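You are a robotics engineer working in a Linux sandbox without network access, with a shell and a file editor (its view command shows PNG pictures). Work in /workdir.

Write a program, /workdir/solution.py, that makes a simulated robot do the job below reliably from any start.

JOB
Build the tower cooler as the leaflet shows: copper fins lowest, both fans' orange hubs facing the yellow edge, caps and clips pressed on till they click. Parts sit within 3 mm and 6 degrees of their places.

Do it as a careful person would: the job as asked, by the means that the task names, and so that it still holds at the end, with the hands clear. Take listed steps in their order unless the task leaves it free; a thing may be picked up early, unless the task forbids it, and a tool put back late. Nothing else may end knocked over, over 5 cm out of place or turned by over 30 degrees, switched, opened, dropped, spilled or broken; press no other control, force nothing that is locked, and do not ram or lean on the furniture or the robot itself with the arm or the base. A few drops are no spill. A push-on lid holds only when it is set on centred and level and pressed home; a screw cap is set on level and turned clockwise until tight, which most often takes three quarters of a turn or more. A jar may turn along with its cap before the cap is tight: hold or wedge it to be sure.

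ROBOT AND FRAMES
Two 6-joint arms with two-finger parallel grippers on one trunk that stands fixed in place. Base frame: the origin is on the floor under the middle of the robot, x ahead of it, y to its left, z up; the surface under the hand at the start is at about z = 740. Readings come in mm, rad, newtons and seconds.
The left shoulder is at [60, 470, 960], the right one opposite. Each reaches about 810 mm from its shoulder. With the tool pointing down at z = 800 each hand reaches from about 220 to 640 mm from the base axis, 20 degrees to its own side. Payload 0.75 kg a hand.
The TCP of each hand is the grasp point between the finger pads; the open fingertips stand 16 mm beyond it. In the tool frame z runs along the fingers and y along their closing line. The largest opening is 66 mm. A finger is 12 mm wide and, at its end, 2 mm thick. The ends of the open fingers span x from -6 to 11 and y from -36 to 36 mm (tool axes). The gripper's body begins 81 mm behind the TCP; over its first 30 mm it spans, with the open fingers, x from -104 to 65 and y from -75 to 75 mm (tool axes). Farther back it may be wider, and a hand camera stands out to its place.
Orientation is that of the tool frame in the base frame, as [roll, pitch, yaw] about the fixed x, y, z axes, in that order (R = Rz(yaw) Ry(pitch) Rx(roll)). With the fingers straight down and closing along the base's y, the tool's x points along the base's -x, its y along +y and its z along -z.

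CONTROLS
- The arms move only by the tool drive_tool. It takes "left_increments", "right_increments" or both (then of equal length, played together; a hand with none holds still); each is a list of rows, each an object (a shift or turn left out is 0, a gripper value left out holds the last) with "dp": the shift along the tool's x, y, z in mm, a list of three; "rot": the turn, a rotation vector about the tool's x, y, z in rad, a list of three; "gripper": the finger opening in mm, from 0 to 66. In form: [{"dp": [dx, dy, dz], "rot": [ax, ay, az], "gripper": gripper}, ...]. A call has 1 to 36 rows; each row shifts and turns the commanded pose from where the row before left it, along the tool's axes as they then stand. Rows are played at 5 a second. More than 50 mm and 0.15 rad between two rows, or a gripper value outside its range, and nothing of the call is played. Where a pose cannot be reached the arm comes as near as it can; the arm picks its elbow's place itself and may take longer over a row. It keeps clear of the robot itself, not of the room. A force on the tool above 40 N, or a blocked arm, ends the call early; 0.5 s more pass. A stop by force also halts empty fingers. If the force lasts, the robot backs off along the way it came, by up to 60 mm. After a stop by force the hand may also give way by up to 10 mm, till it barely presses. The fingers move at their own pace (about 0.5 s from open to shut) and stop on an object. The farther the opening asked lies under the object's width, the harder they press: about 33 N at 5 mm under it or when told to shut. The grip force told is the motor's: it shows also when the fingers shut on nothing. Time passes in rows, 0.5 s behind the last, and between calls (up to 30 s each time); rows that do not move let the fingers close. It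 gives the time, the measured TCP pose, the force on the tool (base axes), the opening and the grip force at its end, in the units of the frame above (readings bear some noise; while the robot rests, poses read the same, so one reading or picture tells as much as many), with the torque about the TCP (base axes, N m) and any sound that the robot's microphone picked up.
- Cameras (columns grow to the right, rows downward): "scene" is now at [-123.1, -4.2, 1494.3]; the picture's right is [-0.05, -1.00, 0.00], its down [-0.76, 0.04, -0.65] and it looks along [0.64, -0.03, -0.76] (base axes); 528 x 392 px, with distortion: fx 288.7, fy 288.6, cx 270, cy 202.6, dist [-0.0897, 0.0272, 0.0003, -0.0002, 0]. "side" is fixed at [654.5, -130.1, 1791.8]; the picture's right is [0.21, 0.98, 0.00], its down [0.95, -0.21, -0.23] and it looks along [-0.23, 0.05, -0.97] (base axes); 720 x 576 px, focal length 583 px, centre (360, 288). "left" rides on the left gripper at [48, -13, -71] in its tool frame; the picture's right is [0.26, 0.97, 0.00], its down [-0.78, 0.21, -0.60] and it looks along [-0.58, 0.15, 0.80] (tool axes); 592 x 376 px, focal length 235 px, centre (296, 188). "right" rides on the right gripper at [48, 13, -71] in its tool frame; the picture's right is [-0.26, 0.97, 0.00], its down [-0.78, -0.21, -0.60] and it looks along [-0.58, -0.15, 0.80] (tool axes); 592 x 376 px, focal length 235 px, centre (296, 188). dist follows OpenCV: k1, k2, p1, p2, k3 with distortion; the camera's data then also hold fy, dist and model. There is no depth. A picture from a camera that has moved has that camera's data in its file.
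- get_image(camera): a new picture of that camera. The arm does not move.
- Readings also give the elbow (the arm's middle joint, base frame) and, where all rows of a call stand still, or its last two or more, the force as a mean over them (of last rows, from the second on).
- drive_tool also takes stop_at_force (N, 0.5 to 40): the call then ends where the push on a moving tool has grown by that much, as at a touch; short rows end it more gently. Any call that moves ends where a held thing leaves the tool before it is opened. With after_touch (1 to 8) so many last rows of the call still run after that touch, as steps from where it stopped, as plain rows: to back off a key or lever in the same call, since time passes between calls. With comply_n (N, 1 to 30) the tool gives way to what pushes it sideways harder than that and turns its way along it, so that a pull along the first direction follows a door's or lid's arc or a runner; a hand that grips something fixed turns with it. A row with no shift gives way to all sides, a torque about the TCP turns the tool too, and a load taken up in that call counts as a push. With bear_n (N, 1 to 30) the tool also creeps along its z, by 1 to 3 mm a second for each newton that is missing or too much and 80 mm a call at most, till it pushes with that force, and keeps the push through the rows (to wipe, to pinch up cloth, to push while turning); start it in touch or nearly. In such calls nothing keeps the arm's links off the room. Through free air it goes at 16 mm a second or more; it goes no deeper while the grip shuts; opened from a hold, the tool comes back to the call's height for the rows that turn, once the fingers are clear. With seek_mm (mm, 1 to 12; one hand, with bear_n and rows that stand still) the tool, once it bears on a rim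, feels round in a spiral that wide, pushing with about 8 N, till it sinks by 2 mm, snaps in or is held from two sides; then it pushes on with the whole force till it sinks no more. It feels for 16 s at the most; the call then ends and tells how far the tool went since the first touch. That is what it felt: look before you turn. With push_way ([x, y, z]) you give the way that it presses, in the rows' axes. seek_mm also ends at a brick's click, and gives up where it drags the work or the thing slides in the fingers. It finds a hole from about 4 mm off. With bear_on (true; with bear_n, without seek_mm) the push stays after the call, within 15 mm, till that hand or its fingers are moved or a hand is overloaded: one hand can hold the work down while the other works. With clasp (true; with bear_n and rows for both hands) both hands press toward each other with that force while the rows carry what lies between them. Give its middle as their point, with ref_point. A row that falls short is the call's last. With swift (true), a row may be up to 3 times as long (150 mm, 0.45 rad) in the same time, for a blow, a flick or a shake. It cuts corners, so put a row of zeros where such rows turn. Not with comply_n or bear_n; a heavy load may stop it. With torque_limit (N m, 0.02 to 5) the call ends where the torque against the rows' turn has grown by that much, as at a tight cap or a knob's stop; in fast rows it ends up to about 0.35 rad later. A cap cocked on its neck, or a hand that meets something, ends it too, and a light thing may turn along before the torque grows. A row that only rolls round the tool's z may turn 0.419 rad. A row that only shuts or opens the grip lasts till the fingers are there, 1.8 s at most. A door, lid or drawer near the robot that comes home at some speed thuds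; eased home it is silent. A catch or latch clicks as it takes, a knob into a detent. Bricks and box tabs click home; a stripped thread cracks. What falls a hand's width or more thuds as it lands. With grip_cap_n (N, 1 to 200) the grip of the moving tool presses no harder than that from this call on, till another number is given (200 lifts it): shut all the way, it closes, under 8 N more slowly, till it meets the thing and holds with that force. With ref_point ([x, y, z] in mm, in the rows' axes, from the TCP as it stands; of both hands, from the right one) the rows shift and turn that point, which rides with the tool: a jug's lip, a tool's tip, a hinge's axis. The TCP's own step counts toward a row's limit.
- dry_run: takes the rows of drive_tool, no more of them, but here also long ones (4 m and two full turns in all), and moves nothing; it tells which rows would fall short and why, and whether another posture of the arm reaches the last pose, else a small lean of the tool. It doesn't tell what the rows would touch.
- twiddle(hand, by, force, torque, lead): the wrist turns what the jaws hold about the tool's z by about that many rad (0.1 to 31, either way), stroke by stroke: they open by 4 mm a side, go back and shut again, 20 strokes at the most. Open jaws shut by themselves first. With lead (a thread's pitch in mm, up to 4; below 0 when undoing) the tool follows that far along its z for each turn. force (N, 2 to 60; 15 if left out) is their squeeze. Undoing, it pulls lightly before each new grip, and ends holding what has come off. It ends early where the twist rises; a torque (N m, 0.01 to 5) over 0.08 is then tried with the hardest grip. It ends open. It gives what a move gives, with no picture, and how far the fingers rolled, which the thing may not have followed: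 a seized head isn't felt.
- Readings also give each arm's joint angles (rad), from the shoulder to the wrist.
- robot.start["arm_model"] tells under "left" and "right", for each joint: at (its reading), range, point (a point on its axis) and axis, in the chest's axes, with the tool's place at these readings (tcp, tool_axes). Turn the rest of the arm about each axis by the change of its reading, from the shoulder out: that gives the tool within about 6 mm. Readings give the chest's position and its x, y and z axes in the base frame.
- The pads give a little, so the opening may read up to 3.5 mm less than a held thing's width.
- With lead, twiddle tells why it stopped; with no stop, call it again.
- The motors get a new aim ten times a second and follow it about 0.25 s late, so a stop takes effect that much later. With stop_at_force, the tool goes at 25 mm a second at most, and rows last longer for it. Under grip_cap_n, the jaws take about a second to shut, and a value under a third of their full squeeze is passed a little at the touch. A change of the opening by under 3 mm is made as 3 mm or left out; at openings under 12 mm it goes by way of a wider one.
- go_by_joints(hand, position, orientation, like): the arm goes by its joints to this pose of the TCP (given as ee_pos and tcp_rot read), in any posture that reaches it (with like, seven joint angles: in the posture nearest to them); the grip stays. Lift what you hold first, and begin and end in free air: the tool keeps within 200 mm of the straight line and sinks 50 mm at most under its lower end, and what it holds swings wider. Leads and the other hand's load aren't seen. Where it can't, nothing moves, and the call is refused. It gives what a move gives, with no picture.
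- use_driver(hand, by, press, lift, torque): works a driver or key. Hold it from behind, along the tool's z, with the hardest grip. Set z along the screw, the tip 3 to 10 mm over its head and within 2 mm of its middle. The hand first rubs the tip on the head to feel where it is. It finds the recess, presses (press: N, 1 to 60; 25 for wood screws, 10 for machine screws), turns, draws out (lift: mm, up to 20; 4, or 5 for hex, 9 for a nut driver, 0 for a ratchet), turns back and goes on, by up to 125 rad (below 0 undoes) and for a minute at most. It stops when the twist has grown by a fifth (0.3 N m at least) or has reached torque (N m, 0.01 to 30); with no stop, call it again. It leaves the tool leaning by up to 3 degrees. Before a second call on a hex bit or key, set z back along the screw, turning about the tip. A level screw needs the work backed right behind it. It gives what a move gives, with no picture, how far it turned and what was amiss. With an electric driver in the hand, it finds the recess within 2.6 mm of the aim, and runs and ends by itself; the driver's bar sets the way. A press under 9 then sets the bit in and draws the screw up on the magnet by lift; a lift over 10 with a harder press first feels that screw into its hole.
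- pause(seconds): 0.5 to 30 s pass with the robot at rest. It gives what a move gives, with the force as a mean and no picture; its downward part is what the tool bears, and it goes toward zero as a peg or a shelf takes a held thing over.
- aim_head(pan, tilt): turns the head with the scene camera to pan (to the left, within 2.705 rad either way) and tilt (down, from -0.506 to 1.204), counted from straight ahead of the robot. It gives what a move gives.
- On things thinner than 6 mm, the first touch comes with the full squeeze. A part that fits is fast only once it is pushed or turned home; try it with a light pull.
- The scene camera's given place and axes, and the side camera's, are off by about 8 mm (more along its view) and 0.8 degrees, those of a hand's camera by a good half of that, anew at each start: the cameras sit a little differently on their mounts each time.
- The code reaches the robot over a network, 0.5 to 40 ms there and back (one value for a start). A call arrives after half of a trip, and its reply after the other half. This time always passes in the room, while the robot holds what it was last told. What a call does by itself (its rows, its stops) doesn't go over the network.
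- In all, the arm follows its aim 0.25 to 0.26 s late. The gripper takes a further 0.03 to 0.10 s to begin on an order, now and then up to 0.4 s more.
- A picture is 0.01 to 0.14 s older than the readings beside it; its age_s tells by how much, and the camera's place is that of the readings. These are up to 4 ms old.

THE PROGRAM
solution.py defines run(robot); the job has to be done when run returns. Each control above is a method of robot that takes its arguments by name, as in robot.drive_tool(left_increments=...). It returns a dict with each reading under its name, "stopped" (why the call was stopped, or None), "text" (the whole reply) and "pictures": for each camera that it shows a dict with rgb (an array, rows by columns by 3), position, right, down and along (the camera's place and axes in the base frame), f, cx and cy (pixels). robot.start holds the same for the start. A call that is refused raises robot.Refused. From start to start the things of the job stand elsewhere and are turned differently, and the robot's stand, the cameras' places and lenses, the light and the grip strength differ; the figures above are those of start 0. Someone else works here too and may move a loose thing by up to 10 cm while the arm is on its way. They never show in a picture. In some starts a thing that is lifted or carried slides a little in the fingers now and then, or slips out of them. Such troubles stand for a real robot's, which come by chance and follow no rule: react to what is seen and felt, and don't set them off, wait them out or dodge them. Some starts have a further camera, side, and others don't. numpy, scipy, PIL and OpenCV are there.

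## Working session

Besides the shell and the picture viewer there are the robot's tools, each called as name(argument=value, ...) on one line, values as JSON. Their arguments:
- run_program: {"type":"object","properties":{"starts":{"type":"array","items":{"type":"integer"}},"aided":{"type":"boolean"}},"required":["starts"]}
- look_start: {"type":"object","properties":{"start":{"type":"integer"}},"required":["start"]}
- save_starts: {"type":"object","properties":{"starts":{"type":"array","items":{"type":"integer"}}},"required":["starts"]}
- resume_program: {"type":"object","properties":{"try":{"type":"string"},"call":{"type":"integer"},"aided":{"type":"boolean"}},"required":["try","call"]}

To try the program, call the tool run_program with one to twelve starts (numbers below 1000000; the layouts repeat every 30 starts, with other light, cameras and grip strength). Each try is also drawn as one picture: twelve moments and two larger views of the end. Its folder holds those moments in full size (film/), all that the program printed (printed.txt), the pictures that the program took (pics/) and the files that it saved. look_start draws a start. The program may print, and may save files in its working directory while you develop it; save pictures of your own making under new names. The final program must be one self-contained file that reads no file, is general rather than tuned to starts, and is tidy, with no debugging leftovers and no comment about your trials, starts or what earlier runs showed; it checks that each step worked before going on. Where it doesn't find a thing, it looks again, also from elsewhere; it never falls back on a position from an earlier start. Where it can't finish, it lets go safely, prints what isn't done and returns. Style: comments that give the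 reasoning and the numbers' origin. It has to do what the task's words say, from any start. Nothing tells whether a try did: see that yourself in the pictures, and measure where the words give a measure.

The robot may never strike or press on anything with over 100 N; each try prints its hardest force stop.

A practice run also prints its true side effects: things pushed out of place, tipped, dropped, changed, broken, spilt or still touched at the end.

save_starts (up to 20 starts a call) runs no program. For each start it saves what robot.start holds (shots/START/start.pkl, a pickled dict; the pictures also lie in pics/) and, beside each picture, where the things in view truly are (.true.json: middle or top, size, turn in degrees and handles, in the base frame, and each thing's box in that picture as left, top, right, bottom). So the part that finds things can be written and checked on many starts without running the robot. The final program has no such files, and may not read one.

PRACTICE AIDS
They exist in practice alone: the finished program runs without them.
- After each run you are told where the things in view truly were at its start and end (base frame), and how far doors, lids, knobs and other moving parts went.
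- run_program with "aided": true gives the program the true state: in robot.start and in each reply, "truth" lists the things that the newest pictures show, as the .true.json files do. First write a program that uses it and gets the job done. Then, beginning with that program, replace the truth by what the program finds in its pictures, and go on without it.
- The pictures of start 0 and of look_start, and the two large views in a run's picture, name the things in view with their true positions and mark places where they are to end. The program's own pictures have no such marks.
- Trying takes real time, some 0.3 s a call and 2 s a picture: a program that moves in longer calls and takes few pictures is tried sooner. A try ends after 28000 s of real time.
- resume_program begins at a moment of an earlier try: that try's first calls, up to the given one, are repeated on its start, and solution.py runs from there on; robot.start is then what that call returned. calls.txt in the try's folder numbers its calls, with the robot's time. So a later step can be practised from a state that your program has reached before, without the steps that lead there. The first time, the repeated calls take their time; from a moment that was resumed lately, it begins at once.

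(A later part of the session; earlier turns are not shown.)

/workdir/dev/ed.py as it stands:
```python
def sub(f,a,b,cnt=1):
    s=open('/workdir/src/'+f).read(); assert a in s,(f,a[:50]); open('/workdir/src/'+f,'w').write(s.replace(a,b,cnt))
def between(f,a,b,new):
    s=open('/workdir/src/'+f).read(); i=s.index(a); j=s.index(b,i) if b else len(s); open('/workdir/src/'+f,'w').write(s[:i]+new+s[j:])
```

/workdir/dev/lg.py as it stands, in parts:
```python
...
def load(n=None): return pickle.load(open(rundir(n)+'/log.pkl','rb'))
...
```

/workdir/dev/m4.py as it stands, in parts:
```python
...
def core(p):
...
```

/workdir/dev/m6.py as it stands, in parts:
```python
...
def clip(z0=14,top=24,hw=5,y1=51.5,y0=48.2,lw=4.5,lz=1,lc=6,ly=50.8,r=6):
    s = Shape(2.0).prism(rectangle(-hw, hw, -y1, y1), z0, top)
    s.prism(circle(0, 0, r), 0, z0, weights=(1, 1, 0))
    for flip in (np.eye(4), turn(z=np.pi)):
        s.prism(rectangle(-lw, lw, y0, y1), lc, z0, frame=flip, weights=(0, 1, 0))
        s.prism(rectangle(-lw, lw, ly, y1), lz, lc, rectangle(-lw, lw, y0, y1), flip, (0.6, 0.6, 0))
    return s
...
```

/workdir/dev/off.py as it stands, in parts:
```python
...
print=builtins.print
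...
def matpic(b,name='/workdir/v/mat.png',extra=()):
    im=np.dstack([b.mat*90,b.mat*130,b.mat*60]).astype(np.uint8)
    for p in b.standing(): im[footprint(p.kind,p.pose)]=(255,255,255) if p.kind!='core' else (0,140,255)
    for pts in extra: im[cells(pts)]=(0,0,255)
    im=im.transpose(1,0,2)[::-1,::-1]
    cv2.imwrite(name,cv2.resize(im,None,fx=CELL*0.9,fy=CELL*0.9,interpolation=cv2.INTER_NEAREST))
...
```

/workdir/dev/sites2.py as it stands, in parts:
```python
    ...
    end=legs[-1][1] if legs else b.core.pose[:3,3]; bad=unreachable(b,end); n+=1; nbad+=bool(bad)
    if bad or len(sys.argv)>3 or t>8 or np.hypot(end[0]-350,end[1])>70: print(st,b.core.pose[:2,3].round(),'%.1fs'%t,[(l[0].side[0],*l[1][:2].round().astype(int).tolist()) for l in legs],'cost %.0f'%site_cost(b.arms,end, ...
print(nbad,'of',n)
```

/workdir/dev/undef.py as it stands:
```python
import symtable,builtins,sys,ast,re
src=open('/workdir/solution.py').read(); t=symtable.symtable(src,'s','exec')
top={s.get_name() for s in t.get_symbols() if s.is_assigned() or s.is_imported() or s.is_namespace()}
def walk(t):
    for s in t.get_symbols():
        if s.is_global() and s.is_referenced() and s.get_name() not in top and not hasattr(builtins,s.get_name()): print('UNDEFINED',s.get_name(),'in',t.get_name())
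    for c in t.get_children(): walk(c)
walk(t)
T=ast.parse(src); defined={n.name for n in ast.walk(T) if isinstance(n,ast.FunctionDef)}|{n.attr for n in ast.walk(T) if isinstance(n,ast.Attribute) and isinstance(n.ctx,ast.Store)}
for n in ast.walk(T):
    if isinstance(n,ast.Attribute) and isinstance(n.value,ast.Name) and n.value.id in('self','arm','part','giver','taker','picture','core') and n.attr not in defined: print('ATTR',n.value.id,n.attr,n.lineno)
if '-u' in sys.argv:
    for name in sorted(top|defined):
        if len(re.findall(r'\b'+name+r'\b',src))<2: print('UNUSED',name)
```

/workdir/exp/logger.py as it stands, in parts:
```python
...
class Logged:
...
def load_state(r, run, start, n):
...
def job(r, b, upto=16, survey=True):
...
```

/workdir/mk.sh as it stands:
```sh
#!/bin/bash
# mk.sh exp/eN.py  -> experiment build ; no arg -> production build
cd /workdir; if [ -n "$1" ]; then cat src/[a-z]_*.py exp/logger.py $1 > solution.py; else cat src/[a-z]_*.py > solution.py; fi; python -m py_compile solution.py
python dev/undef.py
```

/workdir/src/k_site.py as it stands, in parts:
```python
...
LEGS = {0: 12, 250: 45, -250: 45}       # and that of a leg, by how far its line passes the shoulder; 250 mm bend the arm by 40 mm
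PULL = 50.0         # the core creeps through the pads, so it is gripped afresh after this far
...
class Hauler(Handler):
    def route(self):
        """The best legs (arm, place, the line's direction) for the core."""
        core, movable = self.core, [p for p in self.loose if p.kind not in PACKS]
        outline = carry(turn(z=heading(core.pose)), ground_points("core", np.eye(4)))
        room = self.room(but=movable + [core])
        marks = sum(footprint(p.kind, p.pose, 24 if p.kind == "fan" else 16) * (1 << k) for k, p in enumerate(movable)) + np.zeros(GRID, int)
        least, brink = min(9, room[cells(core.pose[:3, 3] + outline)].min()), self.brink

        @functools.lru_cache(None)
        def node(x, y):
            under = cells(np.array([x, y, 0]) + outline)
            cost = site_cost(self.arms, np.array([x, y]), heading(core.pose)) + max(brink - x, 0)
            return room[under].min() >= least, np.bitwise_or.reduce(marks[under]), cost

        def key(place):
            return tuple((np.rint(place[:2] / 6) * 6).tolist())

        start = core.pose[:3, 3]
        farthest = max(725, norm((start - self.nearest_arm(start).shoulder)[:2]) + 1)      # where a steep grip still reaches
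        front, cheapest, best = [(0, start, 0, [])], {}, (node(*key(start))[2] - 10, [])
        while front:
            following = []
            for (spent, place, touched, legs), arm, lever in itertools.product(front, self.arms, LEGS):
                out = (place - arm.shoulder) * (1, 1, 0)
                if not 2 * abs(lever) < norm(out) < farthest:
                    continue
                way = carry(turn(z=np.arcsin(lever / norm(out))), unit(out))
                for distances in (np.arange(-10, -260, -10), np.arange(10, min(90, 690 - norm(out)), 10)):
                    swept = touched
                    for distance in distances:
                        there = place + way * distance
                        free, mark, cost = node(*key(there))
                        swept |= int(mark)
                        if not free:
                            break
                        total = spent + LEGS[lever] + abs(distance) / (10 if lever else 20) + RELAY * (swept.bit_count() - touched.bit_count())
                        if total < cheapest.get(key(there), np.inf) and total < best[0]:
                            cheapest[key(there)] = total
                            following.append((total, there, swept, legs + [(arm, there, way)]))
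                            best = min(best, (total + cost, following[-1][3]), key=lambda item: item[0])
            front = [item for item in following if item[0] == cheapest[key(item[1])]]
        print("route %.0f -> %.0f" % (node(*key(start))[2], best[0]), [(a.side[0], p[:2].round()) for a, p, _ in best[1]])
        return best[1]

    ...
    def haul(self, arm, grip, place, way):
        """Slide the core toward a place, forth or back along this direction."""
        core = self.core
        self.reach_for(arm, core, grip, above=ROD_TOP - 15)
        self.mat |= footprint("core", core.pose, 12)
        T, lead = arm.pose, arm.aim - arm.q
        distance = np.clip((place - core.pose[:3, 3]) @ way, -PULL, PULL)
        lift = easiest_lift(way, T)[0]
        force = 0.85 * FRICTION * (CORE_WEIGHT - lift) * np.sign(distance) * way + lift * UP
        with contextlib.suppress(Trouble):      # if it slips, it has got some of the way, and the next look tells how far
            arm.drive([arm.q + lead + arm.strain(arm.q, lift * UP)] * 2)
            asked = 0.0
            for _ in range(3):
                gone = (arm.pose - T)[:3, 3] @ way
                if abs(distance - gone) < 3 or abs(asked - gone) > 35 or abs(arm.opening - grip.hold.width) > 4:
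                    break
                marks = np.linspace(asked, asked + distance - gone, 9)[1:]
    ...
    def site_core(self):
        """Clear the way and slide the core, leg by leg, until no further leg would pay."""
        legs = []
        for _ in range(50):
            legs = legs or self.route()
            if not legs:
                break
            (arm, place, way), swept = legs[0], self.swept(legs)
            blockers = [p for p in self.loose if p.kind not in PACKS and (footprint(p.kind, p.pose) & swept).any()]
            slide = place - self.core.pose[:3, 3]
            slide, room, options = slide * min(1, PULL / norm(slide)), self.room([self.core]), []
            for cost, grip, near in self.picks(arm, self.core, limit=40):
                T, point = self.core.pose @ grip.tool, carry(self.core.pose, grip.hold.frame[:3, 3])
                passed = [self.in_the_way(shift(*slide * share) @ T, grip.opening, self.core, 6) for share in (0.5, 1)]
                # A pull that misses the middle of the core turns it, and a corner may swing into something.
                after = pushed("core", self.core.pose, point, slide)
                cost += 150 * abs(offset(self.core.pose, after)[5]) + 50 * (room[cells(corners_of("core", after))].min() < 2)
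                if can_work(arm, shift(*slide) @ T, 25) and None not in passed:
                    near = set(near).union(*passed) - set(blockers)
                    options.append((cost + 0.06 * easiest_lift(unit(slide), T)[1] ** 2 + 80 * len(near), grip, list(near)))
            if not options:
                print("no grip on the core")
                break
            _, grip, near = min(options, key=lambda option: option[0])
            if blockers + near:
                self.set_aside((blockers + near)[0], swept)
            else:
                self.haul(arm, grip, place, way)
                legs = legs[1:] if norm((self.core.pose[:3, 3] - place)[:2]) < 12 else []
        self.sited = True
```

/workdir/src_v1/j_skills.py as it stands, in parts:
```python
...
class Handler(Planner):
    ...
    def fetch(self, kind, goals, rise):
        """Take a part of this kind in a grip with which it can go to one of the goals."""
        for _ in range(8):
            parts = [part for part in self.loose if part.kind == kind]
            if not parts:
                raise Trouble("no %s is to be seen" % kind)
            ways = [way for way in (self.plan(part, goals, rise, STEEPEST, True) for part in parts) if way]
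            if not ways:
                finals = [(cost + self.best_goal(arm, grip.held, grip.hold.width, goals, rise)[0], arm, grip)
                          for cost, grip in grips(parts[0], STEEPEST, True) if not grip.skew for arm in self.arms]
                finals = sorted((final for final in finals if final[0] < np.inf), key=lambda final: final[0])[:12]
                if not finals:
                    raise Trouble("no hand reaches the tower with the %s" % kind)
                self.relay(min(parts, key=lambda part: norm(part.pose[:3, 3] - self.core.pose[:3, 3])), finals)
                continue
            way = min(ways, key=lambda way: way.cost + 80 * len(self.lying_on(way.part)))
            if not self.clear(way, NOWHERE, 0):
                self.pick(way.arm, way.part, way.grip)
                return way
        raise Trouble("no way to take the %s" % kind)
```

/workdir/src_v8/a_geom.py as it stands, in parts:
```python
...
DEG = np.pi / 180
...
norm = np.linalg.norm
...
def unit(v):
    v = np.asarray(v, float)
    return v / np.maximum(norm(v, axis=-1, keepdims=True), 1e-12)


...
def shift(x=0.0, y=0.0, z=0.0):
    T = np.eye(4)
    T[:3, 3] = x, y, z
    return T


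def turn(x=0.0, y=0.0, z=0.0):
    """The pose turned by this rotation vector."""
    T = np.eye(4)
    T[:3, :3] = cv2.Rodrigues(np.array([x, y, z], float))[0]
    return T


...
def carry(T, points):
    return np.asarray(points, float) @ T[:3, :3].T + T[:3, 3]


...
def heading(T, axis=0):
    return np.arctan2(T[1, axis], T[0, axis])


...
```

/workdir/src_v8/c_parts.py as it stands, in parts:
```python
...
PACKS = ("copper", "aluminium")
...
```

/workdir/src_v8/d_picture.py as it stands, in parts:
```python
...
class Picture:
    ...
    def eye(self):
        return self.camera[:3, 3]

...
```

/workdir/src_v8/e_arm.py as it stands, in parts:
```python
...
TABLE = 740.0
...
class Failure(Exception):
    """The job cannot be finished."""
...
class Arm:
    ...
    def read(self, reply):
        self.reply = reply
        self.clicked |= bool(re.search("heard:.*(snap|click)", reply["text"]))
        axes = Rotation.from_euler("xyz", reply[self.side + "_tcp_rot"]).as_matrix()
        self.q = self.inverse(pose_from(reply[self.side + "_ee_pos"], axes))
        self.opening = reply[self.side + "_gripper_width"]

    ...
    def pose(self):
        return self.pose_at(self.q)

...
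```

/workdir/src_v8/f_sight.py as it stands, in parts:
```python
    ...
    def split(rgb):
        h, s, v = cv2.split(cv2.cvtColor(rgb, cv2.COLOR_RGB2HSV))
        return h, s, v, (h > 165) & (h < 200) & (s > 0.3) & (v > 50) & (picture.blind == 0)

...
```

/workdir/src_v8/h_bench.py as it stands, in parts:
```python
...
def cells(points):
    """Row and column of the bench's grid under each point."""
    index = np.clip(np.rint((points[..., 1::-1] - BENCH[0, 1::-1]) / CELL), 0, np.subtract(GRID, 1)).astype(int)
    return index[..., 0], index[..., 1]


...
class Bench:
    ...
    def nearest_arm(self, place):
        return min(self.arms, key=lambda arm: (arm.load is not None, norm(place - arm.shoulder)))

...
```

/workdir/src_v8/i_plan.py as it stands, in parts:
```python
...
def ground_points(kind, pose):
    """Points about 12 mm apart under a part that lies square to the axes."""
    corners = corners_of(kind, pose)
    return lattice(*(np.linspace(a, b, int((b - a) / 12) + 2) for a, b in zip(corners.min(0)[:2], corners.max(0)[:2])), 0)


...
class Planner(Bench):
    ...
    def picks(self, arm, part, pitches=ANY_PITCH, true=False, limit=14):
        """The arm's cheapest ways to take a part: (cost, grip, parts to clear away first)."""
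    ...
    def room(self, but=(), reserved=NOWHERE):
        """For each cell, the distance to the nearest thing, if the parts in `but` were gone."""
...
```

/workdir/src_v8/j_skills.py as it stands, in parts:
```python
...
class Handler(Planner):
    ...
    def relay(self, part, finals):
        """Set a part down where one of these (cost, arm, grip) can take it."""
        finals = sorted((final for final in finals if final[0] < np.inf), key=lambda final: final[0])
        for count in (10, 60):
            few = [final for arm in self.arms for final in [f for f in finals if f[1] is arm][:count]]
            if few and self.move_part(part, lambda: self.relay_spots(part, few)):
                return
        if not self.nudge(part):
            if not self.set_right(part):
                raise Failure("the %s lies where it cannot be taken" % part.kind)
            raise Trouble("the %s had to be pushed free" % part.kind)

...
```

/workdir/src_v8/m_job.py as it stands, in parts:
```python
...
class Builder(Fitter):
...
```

```bash
sleep 60; cut -c1-200 /tmp/s0.txt | tail -42; cd /workdir; (timeout 500 python dev/sites2.py 2 1 > /tmp/s2.txt 2>&1 &) ; timeout 500 python dev/sites2.py 3 1 > /tmp/s3.txt 2>&1; sleep 15; cut -c1-200 /tmp/s2.txt /tmp/s3.txt
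```

```text
0 [409. -75.] 1.0s [('l', 382, -33)] cost 104  
1 [597. -40.] 1.5s [('r', 397, -103), ('l', 341, -8)] cost 9  
2 [501.  61.] 1.7s [('r', 392, -70), ('l', 361, -19)] cost 58  
3 [586.  40.] 2.0s [('l', 548, 52), ('r', 466, -36), ('l', 379, 73), ('r', 338, 4)] cost 12  
4 [495.  15.] 1.7s [('r', 395, -97), ('l', 334, 6)] cost 1  
5 [383.  84.] 0.4s [('l', 376, 92), ('r', 327, 5)] cost 0  
6 [438.  16.] 1.8s [('r', 425, 0), ('l', 376, 63), ('r', 341, 3)] cost 3  
7 [ 493. -109.] 1.5s [('l', 451, -53), ('r', 403, -104), ('l', 336, 8)] cost 7  
8 [506. -95.] 1.8s [('l', 475, -56), ('r', 440, -91), ('l', 401, -33), ('r', 345, -104), ('l', 310, -32)] cost 0  
9 [497. -89.] 1.5s [('r', 422, -155), ('l', 332, 1)] cost 4  
17 [504.  64.] 2.3s [('r', 382, -82), ('l', 332, 4)] cost 0  
20 [516. -18.] 1.6s [('l', 482, 18), ('r', 443, -27), ('l', 388, 44), ('r', 356, -6)] cost 42  
21 [514.  19.] 2.0s [('l', 471, 61), ('r', 435, 14), ('l', 378, 83), ('r', 338, 14)] cost 32  
22 [542.  31.] 2.9s [('l', 498, 72), ('r', 466, 33), ('l', 419, 84), ('r', 353, -17), ('l', 338, 9)] cost 12  
24 [454.   5.] 1.4s [('l', 409, 58), ('r', 376, 8), ('l', 353, 41), ('r', 333, 7)] cost 1  
25 [574. 132.] 1.8s [('l', 591, 121), ('l', 424, 151), ('l', 446, 131), ('r', 349, -20)] cost 50  
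26 [465. -38.] 1.3s [('r', 451, -53), ('l', 415, -5), ('r', 372, -60), ('l', 337, 0)] cost 8  
27 [547.  20.] 1.6s [('r', 413, -115), ('l', 346, -4)] cost 8  
28 [501.  57.] 1.6s [('r', 494, 50), ('l', 415, 126), ('r', 338, -3)] cost 1  
29 [413. -25.] 0.6s [('r', 376, -72), ('l', 336, -3)] cost 2  
30 [410. -76.] 1.0s [('l', 383, -34)] cost 106  
32 [500.  61.] 1.7s [('r', 391, -70), ('l', 360, -19)] cost 57  
40 [524. -62.] 1.7s [('l', 504, -40), ('r', 447, -95), ('l', 401, -29), ('r', 365, -77), ('l', 326, -7)] cost 15  
41 [460.  30.] 1.7s [('l', 433, 60), ('r', 410, 27), ('l', 373, 74), ('r', 333, 5)] cost 0  
42 [508.  31.] 1.8s [('r', 448, -36), ('l', 369, 67), ('r', 334, 6)] cost 1  
43 [438.  48.] 2.0s [('l', 418, 71), ('r', 352, -29), ('l', 332, 5)] cost 0  
44 [476. -55.] 1.3s [('r', 454, -76), ('l', 431, -44), ('r', 392, -89), ('l', 351, -20)] cost 50  
46 [370. -21.] 0.4s [('l', 332, 38), ('r', 313, 3)] cost 1  
47 [505.  65.] 2.4s [('r', 383, -81), ('l', 333, 5)] cost 0  
48 [376.  15.] 1.0s [('l', 359, 40), ('r', 334, -4)] cost 1  
49 [352. -72.] 0.2s [('r', 346, -80), ('l', 318, -27)] cost 0  
50 [517. -18.] 1.5s [('l', 371, 50), ('r', 341, -2)] cost 15  
51 [512.  18.] 2.1s [('l', 470, 61), ('r', 427, 5), ('l', 371, 76), ('r', 337, 15)] cost 33  
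52 [541.  31.] 2.3s [('r', 402, -113), ('l', 331, 8)] cost 1  
54 [455.   5.] 1.4s [('l', 416, 50), ('r', 382, 1), ('l', 354, 42), ('r', 334, 7)] cost 3  
55 [575. 133.] 1.9s [('l', 609, 111), ('l', 422, 147), ('l', 445, 127), ('r', 347, -25)] cost 54  
56 [464. -37.] 1.2s [('r', 450, -51), ('l', 414, -3), ('r', 372, -59), ('l', 337, 1)] cost 5  
57 [547.  19.] 1.5s [('r', 413, -115), ('l', 346, -4)] cost 8  
58 [501.  58.] 1.4s [('r', 495, 50), ('l', 416, 126), ('r', 339, -3)] cost 2  
59 [413. -26.] 0.6s [('l', 395, -1), ('r', 372, -34), ('l', 351, 0)] cost 19  
0 of 40
1 [625.  50.] 0.0s [] cost 2400 BAD [0, 7, 8, 9, 10, 11, 12, 13, 14, 15]
21 [592.  42.] 0.0s [] cost 2400 BAD [0, 7, 8, 9, 10, 11, 12, 13, 14, 15]
25 [610.  75.] 1.8s [('l', 488, 163)] cost 200  
55 [586.  58.] 1.7s [('l', 475, 145)] cost 200  
58 [537. 111.] 0.0s [] cost 1750 BAD [0, 7, 12]
3 of 40
25 [580.  58.] 1.6s [('l', 478, 139)] cost 200  
32 [481. 127.] 1.6s [] cost 200  
44 [ 482. -123.] 1.4s [] cost 209  
0 of 40
```

```bash
cd /workdir && python - <<'E'
import re
s=open('dev/sites2.py').read()
s=s.replace("    if bad or len","    if bad: matpic(b,'/workdir/v/bad%d.png'%nbad); print('least',b.room([p for p in b.loose if p.kind not in PACKS]+[b.core])[cells(b.core.pose[:3,3]+carry(turn(z=heading(b.core.pose)),ground_points('core',np.eye(4))))].min())\n    if bad or len")
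open('dev/sites2.py','w').write(s)
E
timeout 500 python dev/sites2.py 2 1 | cut -c1-150; python - <<'E'
import cv2,numpy as np
cv2.imwrite('/workdir/v/a.png',cv2.resize(np.hstack([cv2.imread('/workdir/v/bad%d.png'%k) for k in (1,2,3)]),None,fx=.5,fy=.5,interpolation=cv2.INTER_AREA))
E
sed -n 1,110p /workdir/src/h_bench.py | cut -c1-200
```

```text
least 14.38759994506836
1 [625.  50.] 0.0s [] cost 2400 BAD [0, 7, 8, 9, 10, 11, 12, 13, 14, 15]
least 16.0
21 [592.  42.] 0.0s [] cost 2400 BAD [0, 7, 8, 9, 10, 11, 12, 13, 14, 15]
25 [610.  75.] 1.8s [('l', 488, 163)] cost 200  
55 [586.  58.] 1.6s [('l', 475, 145)] cost 200  
least 14.38759994506836
58 [537. 111.] 0.0s [] cost 1750 BAD [0, 7, 12]
3 of 40
# Views that cover the bench: (x, y, the way the camera looks).  The second set looks from other
# sides, for what the first one missed.
VIEWS = [{"right": [(300, -110, 0.2), (420, -110, 0.2), (540, -110, 0.2), (670, -110, 0.2), (670, -380, 0.2), (540, -380, 0.2),
                    (420, -380, 0.2), (300, -380, 0.2), (400, -270, 1.7), (450, -80, 1.7), (520, -380, -1.2)],
          "left": [(300, 170, -0.2), (420, 170, -0.2), (540, 170, -0.2), (620, 60, -0.2), (400, 20, -1.8), (430, 250, 1.0)]},
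         {"right": [(x, y, yaw) for y, yaw in ((-480, -1.0), (-330, 1.2), (-180, -0.6), (-30, 1.2)) for x in (290, 430, 570, 690)],
          "left": [(x, y, yaw) for y, yaw in ((300, -1.2), (120, 0.6)) for x in (300, 450, 600)]}]
CELL = BENCH[1, 0] - BENCH[0, 0]
GRID = len(set(BENCH[:, 1])), len(set(BENCH[:, 0]))
NOWHERE = np.zeros(GRID, bool)


def cells(points):
    """Row and column of the bench's grid under each point."""
    index = np.clip(np.rint((points[..., 1::-1] - BENCH[0, 1::-1]) / CELL), 0, np.subtract(GRID, 1)).astype(int)
    return index[..., 0], index[..., 1]


def footprint(kind, pose, margin=0.0):
    """The grid cells under a part."""
    mask = np.zeros(GRID, np.uint8)
    cv2.fillConvexPoly(mask, cv2.convexHull(np.array(cells(corners_of(kind, pose))[::-1], np.int32).T.copy()), 1)
    return cv2.dilate(mask, cv2.getStructuringElement(cv2.MORPH_ELLIPSE, (2 * round(margin / CELL) + 1,) * 2)) > 0


def middle(part):
    return centre_of(part.kind, part.pose)


def believed(stays):
    """The best attested stays of each kind.  Larger parts go first, and what would stand
    inside one of them is some detail of it."""
    chosen = []
    for kind, count in COUNTS.items():
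        taken = np.zeros(GRID, bool)
        for part in chosen:
            if part.kind != "cover" or kind == "fan":
                taken |= footprint(part.kind, part.pose, 20 if kind == "fan" and part.kind in PACKS else 0)
        candidates = [s for s in stays if s.kind == kind and (kind == "clip" or not taken[cells(middle(s))])]
        chosen += sorted(candidates, key=lambda s: -s.evidence)[:count]
    return chosen


class Bench:
    """The parts that are still loose, the tower, and where the mat is bare."""

    def __init__(self, robot):
        self.arms = [Arm(robot, "left"), Arm(robot, "right")]
        self.loose = []
        self.lost = []                  # parts that are not where they were
        self.core = None
        self.sited = False              # whether the core stands where it is to be built on
        self.built = []                 # (kind, pose on the core) of what has been put on
        self.tower = SHAPES["core"]
        self.mat = np.zeros(GRID, bool)

    def other(self, arm):
        return self.arms[arm is self.arms[0]]

    def shape_of(self, part):
        return self.tower if part is self.core else SHAPES[part.kind]

    def standing(self, but=None):
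        return [part for part in self.loose + [self.core] if part not in (None, but)]

    def add_to_tower(self, kind, seat):
        """The more play a part has on the tower, the less its edges say about where the rods are."""
        self.built.append((kind, seat))
        self.tower = Shape().add(self.tower).add(SHAPES[kind], seat, {"cap": 1.0, "cover": 0.5, "cradle": 0.5}.get(kind, 0.1))

    def take_away(self, part):
        """What lay with bare mat all round it leaves bare mat."""
        self.loose.remove(part)
        under = footprint(part.kind, part.pose, 12 if part.kind == "fan" else 8)
        around = footprint(part.kind, part.pose, 20) & ~under
        for other in self.standing():
            around &= ~footprint(other.kind, other.pose, 8)
        if around.any() and self.mat[around].mean() > 0.85:
            self.mat |= under

    def lose(self, part):
        """Note that a part has to be looked for; returns the trouble to be raised."""
        if part in self.loose:
            self.take_away(part)
        self.lost.append(part)
        return Trouble("the %s is not where it was" % part.kind)

    def note_mat(self, picture):
        pixels = picture.project(BENCH + TABLE * UP)
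        bare = cv2.erode(colours(picture)["mat"].astype(np.uint8), np.ones((2, 2), np.uint8))
        self.mat |= (picture.shows(pixels) & (picture.at(bare, pixels) > 0)).reshape(GRID)

    @property
    def brink(self):
        """The x beyond which nothing bounces off the bench if it is dropped: 130 mm behind the mat's front edge."""
        return BENCH[0, 0] + CELL * np.argmax(self.mat.mean(0) > 0.3) + 130

    def look(self, arm):
        picture = arm.look()
        self.note_mat(picture)
        return picture

    def view(self, arm, target, distance, yaw=None):
        """A picture of a place, or None if the arm cannot get one."""
        pose = arm.viewpoint(np.asarray(target, float), distance, yaw)
        if pose is not None and arm.load is None:
            self.other(arm).park()
            arm.travel(pose, grip=0)
            return arm.look()
```

View /workdir/v/a.png

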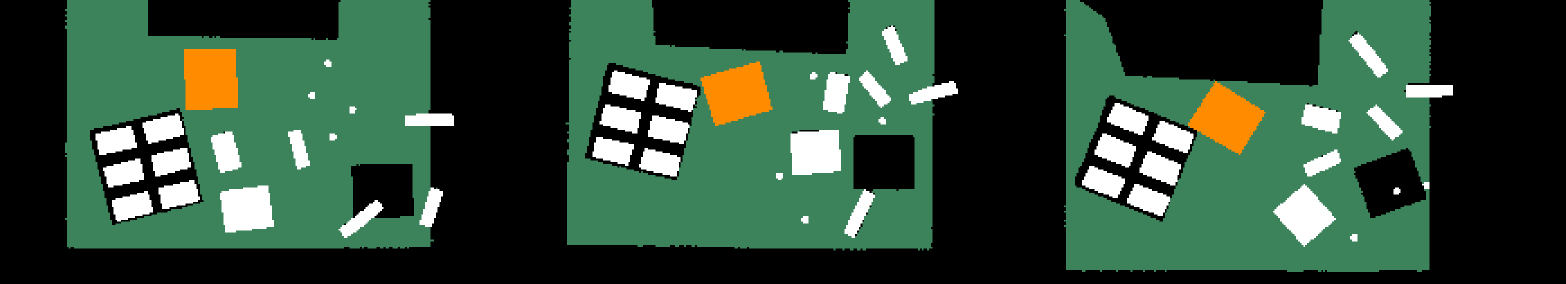

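```bash
cd /workdir && python - <<'E'
import sys; sys.path.insert(0,'/workdir/dev')
from off import *
b=load_state(None,53,55,58); b.loose=[]; b.mat[:]=True; arm=b.arms[1]
for d in (700,720,740,755,770,785,800):
    row=[]
    for yaw in range(0,180,20):
        p=arm.shoulder[:2]+d*np.array([np.cos(.8),np.sin(.8)]); b.core.pose=shift(*p,TABLE)@turn(z=.8+yaw*DEG)
        t=time.process_time(); k=b.picks(arm,b.core,limit=5); 
        row.append('%s'%('%d/%d/%d'%(k[0][1].pitch/DEG,k[0][1].hold.width,k[0][0]) if k else '-'))
    print(d,row,'%.1f'%(time.process_time()-t))
E
python - <<'E'
import pickle,glob,numpy as np
for d in sorted(glob.glob('/workdir/runs/0[45]*_start*')):
    try: t=open(d+'/debug.txt').read()
    except: continue
    if 'core is not where' not in t: continue
    L=pickle.load(open(d+'/log.pkl','rb')); prev=None
    for e in L:
        for x in e['out'].get('truth') or ():
            if x['name']=='cooler core':
                c=np.array(x['centre'][:2])
                if prev is not None and np.linalg.norm(c-prev[0])>25 and e['n']-prev[2]<30 and not any(('hauled' in l and abs(int(l.split()[0])-e['n'])<6) for l in t.split('\n') if l.strip()[:1].isdigit()): print(d[-11:],e['n'],prev[0],'->',c,round(x['yaw']-prev[1]),'far %.0f -> %.0f'%tuple(min(np.hypot(p[0]-60,p[1]-s) for s in (470,-470)) for p in (prev[0],c)))
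                prev=c,x['yaw'],e['n']
E
```

```text
700 ['29/39/37', '29/39/41', '35/39/54', '40/40/65', '40/40/61', '40/40/61', '40/40/65', '35/39/54', '29/39/41'] 0.1
720 ['35/39/43', '35/39/49', '40/6/67', '40/6/71', '40/40/63', '40/40/63', '40/6/71', '40/6/67', '35/39/49'] 0.1
740 ['35/39/50', '40/39/57', '40/6/72', '50/6/82', '45/40/70', '45/40/70', '45/6/79', '40/6/72', '40/39/57'] 0.1
755 ['40/39/55', '40/23/65', '45/6/78', '-', '50/40/77', '50/40/77', '-', '45/6/78', '40/23/65'] 0.1
770 ['50/39/61', '45/23/72', '-', '55/6/83', '-', '-', '55/6/83', '-', '45/23/72'] 0.1
785 ['45/23/68', '-', '-', '-', '-', '-', '-', '-', '-'] 0.1
800 ['-', '-', '-', '-', '-', '-', '-', '-', '-'] 0.0
/041_start0 52 [403. -77.] -> [338. -47.] -2 far 522 -> 506
/041_start3 182 [476.  23.] -> [515.  50.] 3 far 611 -> 619
042_start14 153 [390. -92.] -> [415. -95.] 0 far 502 -> 516
042_start15 134 [422.  77.] -> [349. 106.] -13 far 534 -> 465
042_start17 182 [369. -50.] -> [439. -25.] 1 far 521 -> 585
048_start17 138 [441.  -3.] -> [360.   4.] -2 far 603 -> 554
048_start20 107 [465.   1.] -> [425.  -2.] -1 far 620 -> 594
048_start24 186 [373.  55.] -> [447.  82.] 3 far 520 -> 548
048_start25 61 [572. 127.] -> [575.  93.] 0 far 616 -> 638
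048_start26 70 [462. -34.] -> [462. -78.] 0 far 593 -> 561
/051_start6 52 [439.  14.] -> [466.  25.] 0 far 593 -> 602
/051_start7 140 [446. -78.] -> [391. -74.] -1 far 550 -> 516
052_start32 108 [501.  58.] -> [497.  -9.] -3 far 604 -> 635
052_start43 96 [434.  51.] -> [411.  32.] 2 far 562 -> 561
053_start55 59 [572. 127.] -> [608.  84.] -8 far 616 -> 670
```

```bash
cd /workdir && python - <<'E'
exec(open('/workdir/dev/ed.py').read())
sub('k_site.py','''    def route(self):
        """The best legs (arm, place, the line's direction) for the core."""''','''    def route(self, barred=()):
        """The best legs (arm, place, direction) for the core.  The first is not like one of the barred (arm, direction)."""''')
between('k_site.py','''        farthest = max(725''','''                    swept = touched''','''        farthest = max(750, norm((start - self.nearest_arm(start).shoulder)[:2]) + 1)      # where a steep grip still reaches
        front, cheapest, best = [(0, start, 0, [])], {}, (node(*key(start))[2] - 10, [])
        while front:
            following = []
            for (spent, place, touched, legs), arm, lever in itertools.product(front, self.arms, LEGS):
                out = (place - arm.shoulder) * (1, 1, 0)
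                if not 2 * abs(lever) < norm(out) < farthest:
                    continue
                line, spent = carry(turn(z=np.arcsin(lever / norm(out))), unit(out)), spent + LEGS[lever] + 2 * max(norm(out) - 720, 0)
                for way, length in ((-line, 260), (line, min(90, 690 - norm(out)))):
                    if not legs and any(arm is other and way @ other_way > 0.95 for other, other_way in barred):
                        continue
''')
sub('k_site.py','for distance in distances:','for distance in np.arange(10, length, 10):')
sub('k_site.py','total = spent + LEGS[lever] + abs(distance) / (10','total = spent + distance / (10')
sub('k_site.py','''"""Slide the core toward a place, forth or back along this direction."""''','''"""Slide the core in this direction toward a place."""''')
sub('k_site.py','distance = np.clip((place - core.pose[:3, 3]) @ way, -PULL, PULL)','distance = min((place - core.pose[:3, 3]) @ way, PULL)')
sub('k_site.py',' * np.sign(distance) * way',' * way')
sub('k_site.py','''        legs = []
        for _ in range(50):
            legs = legs or self.route()
''','''        legs, barred = [], []
        for _ in range(50):
            legs = legs or self.route(barred)
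''')
sub('k_site.py','''                print("no grip on the core")
                break
''','''                print("no grip on the core")
                legs, barred = [], barred + [(arm, way)]
                continue
''')
sub('k_site.py','''                legs = legs[1:] if norm((self.core.pose[:3, 3] - place)[:2]) < 12 else []
''','''                legs, barred = legs[1:] if norm((self.core.pose[:3, 3] - place)[:2]) < 12 else [], []
''')
sub('j_skills.py','''        for count in (10, 60):
            few = [final for arm in self.arms for final in [f for f in finals if f[1] is arm][:count]]
            if few and self.move_part''','''        if not finals:
            raise Failure("the %s's place on the tower is out of reach" % part.kind)
        for count in (10, 60):
            few = [final for arm in self.arms for final in [f for f in finals if f[1] is arm][:count]]
            if self.move_part''')
E
sed -n 34,155p src/k_site.py
```

```text
class Hauler(Handler):
    def route(self, barred=()):
        """The best legs (arm, place, direction) for the core.  The first is not like one of the barred (arm, direction)."""
        core, movable = self.core, [p for p in self.loose if p.kind not in PACKS]
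        outline = carry(turn(z=heading(core.pose)), ground_points("core", np.eye(4)))
        room = self.room(but=movable + [core])
        marks = sum(footprint(p.kind, p.pose, 24 if p.kind == "fan" else 16) * (1 << k) for k, p in enumerate(movable)) + np.zeros(GRID, int)
        least, brink = min(9, room[cells(core.pose[:3, 3] + outline)].min()), self.brink

        @functools.lru_cache(None)
        def node(x, y):
            under = cells(np.array([x, y, 0]) + outline)
            cost = site_cost(self.arms, np.array([x, y]), heading(core.pose)) + max(brink - x, 0)
            return room[under].min() >= least, np.bitwise_or.reduce(marks[under]), cost

        def key(place):
            return tuple((np.rint(place[:2] / 6) * 6).tolist())

        start = core.pose[:3, 3]
        farthest = max(750, norm((start - self.nearest_arm(start).shoulder)[:2]) + 1)      # where a steep grip still reaches
        front, cheapest, best = [(0, start, 0, [])], {}, (node(*key(start))[2] - 10, [])
        while front:
            following = []
            for (spent, place, touched, legs), arm, lever in itertools.product(front, self.arms, LEGS):
                out = (place - arm.shoulder) * (1, 1, 0)
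                if not 2 * abs(lever) < norm(out) < farthest:
                    continue
                line, spent = carry(turn(z=np.arcsin(lever / norm(out))), unit(out)), spent + LEGS[lever] + 2 * max(norm(out) - 720, 0)
                for way, length in ((-line, 260), (line, min(90, 690 - norm(out)))):
                    if not legs and any(arm is other and way @ other_way > 0.95 for other, other_way in barred):
                        continue
                    swept = touched
                    for distance in np.arange(10, length, 10):
                        there = place + way * distance
                        free, mark, cost = node(*key(there))
                        swept |= int(mark)
                        if not free:
                            break
                        total = spent + distance / (10 if lever else 20) + RELAY * (swept.bit_count() - touched.bit_count())
                        if total < cheapest.get(key(there), np.inf) and total < best[0]:
                            cheapest[key(there)] = total
                            following.append((total, there, swept, legs + [(arm, there, way)]))
                            best = min(best, (total + cost, following[-1][3]), key=lambda item: item[0])
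            front = [item for item in following if item[0] == cheapest[key(item[1])]]
        print("route %.0f -> %.0f" % (node(*key(start))[2], best[0]), [(a.side[0], p[:2].round()) for a, p, _ in best[1]])
        return best[1]

    def swept(self, legs):
        """The grid cells that the core passes on these legs."""
        swept, places = NOWHERE, [self.core.pose[:3, 3]] + [leg[1] for leg in legs]
        for a, b in zip(places, places[1:]):
            for place in np.linspace(a, b, int(norm(b - a) / 10) + 2):
                swept = swept | footprint("core", shift(*place - places[0]) @ self.core.pose, 12)
        return swept

    def haul(self, arm, grip, place, way):
        """Slide the core in this direction toward a place."""
        core = self.core
        self.reach_for(arm, core, grip, above=ROD_TOP - 15)
        self.mat |= footprint("core", core.pose, 12)
        T, lead = arm.pose, arm.aim - arm.q
        distance = min((place - core.pose[:3, 3]) @ way, PULL)
        lift = easiest_lift(way, T)[0]
        force = 0.85 * FRICTION * (CORE_WEIGHT - lift) * way + lift * UP
        with contextlib.suppress(Trouble):      # if it slips, it has got some of the way, and the next look tells how far
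            arm.drive([arm.q + lead + arm.strain(arm.q, lift * UP)] * 2)
            asked = 0.0
            for _ in range(3):
                gone = (arm.pose - T)[:3, 3] @ way
                if abs(distance - gone) < 3 or abs(asked - gone) > 35 or abs(arm.opening - grip.hold.width) > 4:
                    break
                marks = np.linspace(asked, asked + distance - gone, 9)[1:]
                arm.drive([q + lead + arm.strain(q, force) for q in (arm.joints_for(shift(*way * mark) @ T) for mark in marks)])
                asked = marks[-1]
        with contextlib.suppress(Trouble):
            arm.drive([arm.q + lead] * 2)       # slacken first, or the hand would spring off
        slid = (arm.pose - T)[:3, 3] * (1, 1, 0)
        print("   hauled", round(distance), slid.round(), "lift %.0f" % lift, "width", arm.opening)
        arm.set_grip(min(grip.opening, arm.opening + grip.hold.spare))
        arm.move(arm.drawn_in(shift(z=ROD_TOP) @ arm.pose), pace=15)
        # If it slipped in the fingers, it has come only part of the way.
        core.pose, picture = shift(*slid) @ core.pose, self.look(arm)
        if not self.measure(picture, core, 15, (-12, -6, 0, 6, 12), least=0.65):
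            core.pose = shift(*-slid / 2) @ core.pose
            if not self.measure(picture, core, 15 + norm(slid) / 2, range(-30, 31, 6), least=0.6):
                raise self.lose(core)

    def site_core(self):
        """Clear the way and slide the core, leg by leg, until no further leg would pay."""
        legs, barred = [], []
        for _ in range(50):
            legs = legs or self.route(barred)
            if not legs:
                break
            (arm, place, way), swept = legs[0], self.swept(legs)
            blockers = [p for p in self.loose if p.kind not in PACKS and (footprint(p.kind, p.pose) & swept).any()]
            slide = place - self.core.pose[:3, 3]
            slide, room, options = slide * min(1, PULL / norm(slide)), self.room([self.core]), []
            for cost, grip, near in self.picks(arm, self.core, limit=40):
                T, point = self.core.pose @ grip.tool, carry(self.core.pose, grip.hold.frame[:3, 3])
                passed = [self.in_the_way(shift(*slide * share) @ T, grip.opening, self.core, 6) for share in (0.5, 1)]
                # A pull that misses the middle of the core turns it, and a corner may swing into something.
                after = pushed("core", self.core.pose, point, slide)
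                cost += 150 * abs(offset(self.core.pose, after)[5]) + 50 * (room[cells(corners_of("core", after))].min() < 2)
                if can_work(arm, shift(*slide) @ T, 25) and None not in passed:
                    near = set(near).union(*passed) - set(blockers)
                    options.append((cost + 0.06 * easiest_lift(unit(slide), T)[1] ** 2 + 80 * len(near), grip, list(near)))
            if not options:
                print("no grip on the core")
                legs, barred = [], barred + [(arm, way)]
                continue
            _, grip, near = min(options, key=lambda option: option[0])
            if blockers + near:
                self.set_aside((blockers + near)[0], swept)
            else:
                self.haul(arm, grip, place, way)
                legs, barred = legs[1:] if norm((self.core.pose[:3, 3] - place)[:2]) < 12 else [], []
        self.sited = True
```

```bash
cd /workdir && cat > exp/e90.py <<'E'
LEGS = {0: 45, 250: 12, -250: 12}
def run(robot):
    r = Logged(robot); job(r, Builder(r), upto=1)
E
./mk.sh exp/e90.py; timeout 400 python dev/sites2.py 2 1 | cut -c1-150
```

```text
least 14.38759994506836
1 [625.  50.] 0.0s [] cost 2400 BAD [0, 7, 8, 9, 10, 11, 12, 13, 14, 15]
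25 [610.  75.] 2.3s [('l', 488, 163)] cost 200  
55 [586.  58.] 2.0s [('l', 475, 145)] cost 200  
least 14.38759994506836
58 [537. 111.] 0.0s [] cost 1750 BAD [0, 7, 12]
2 of 40
```

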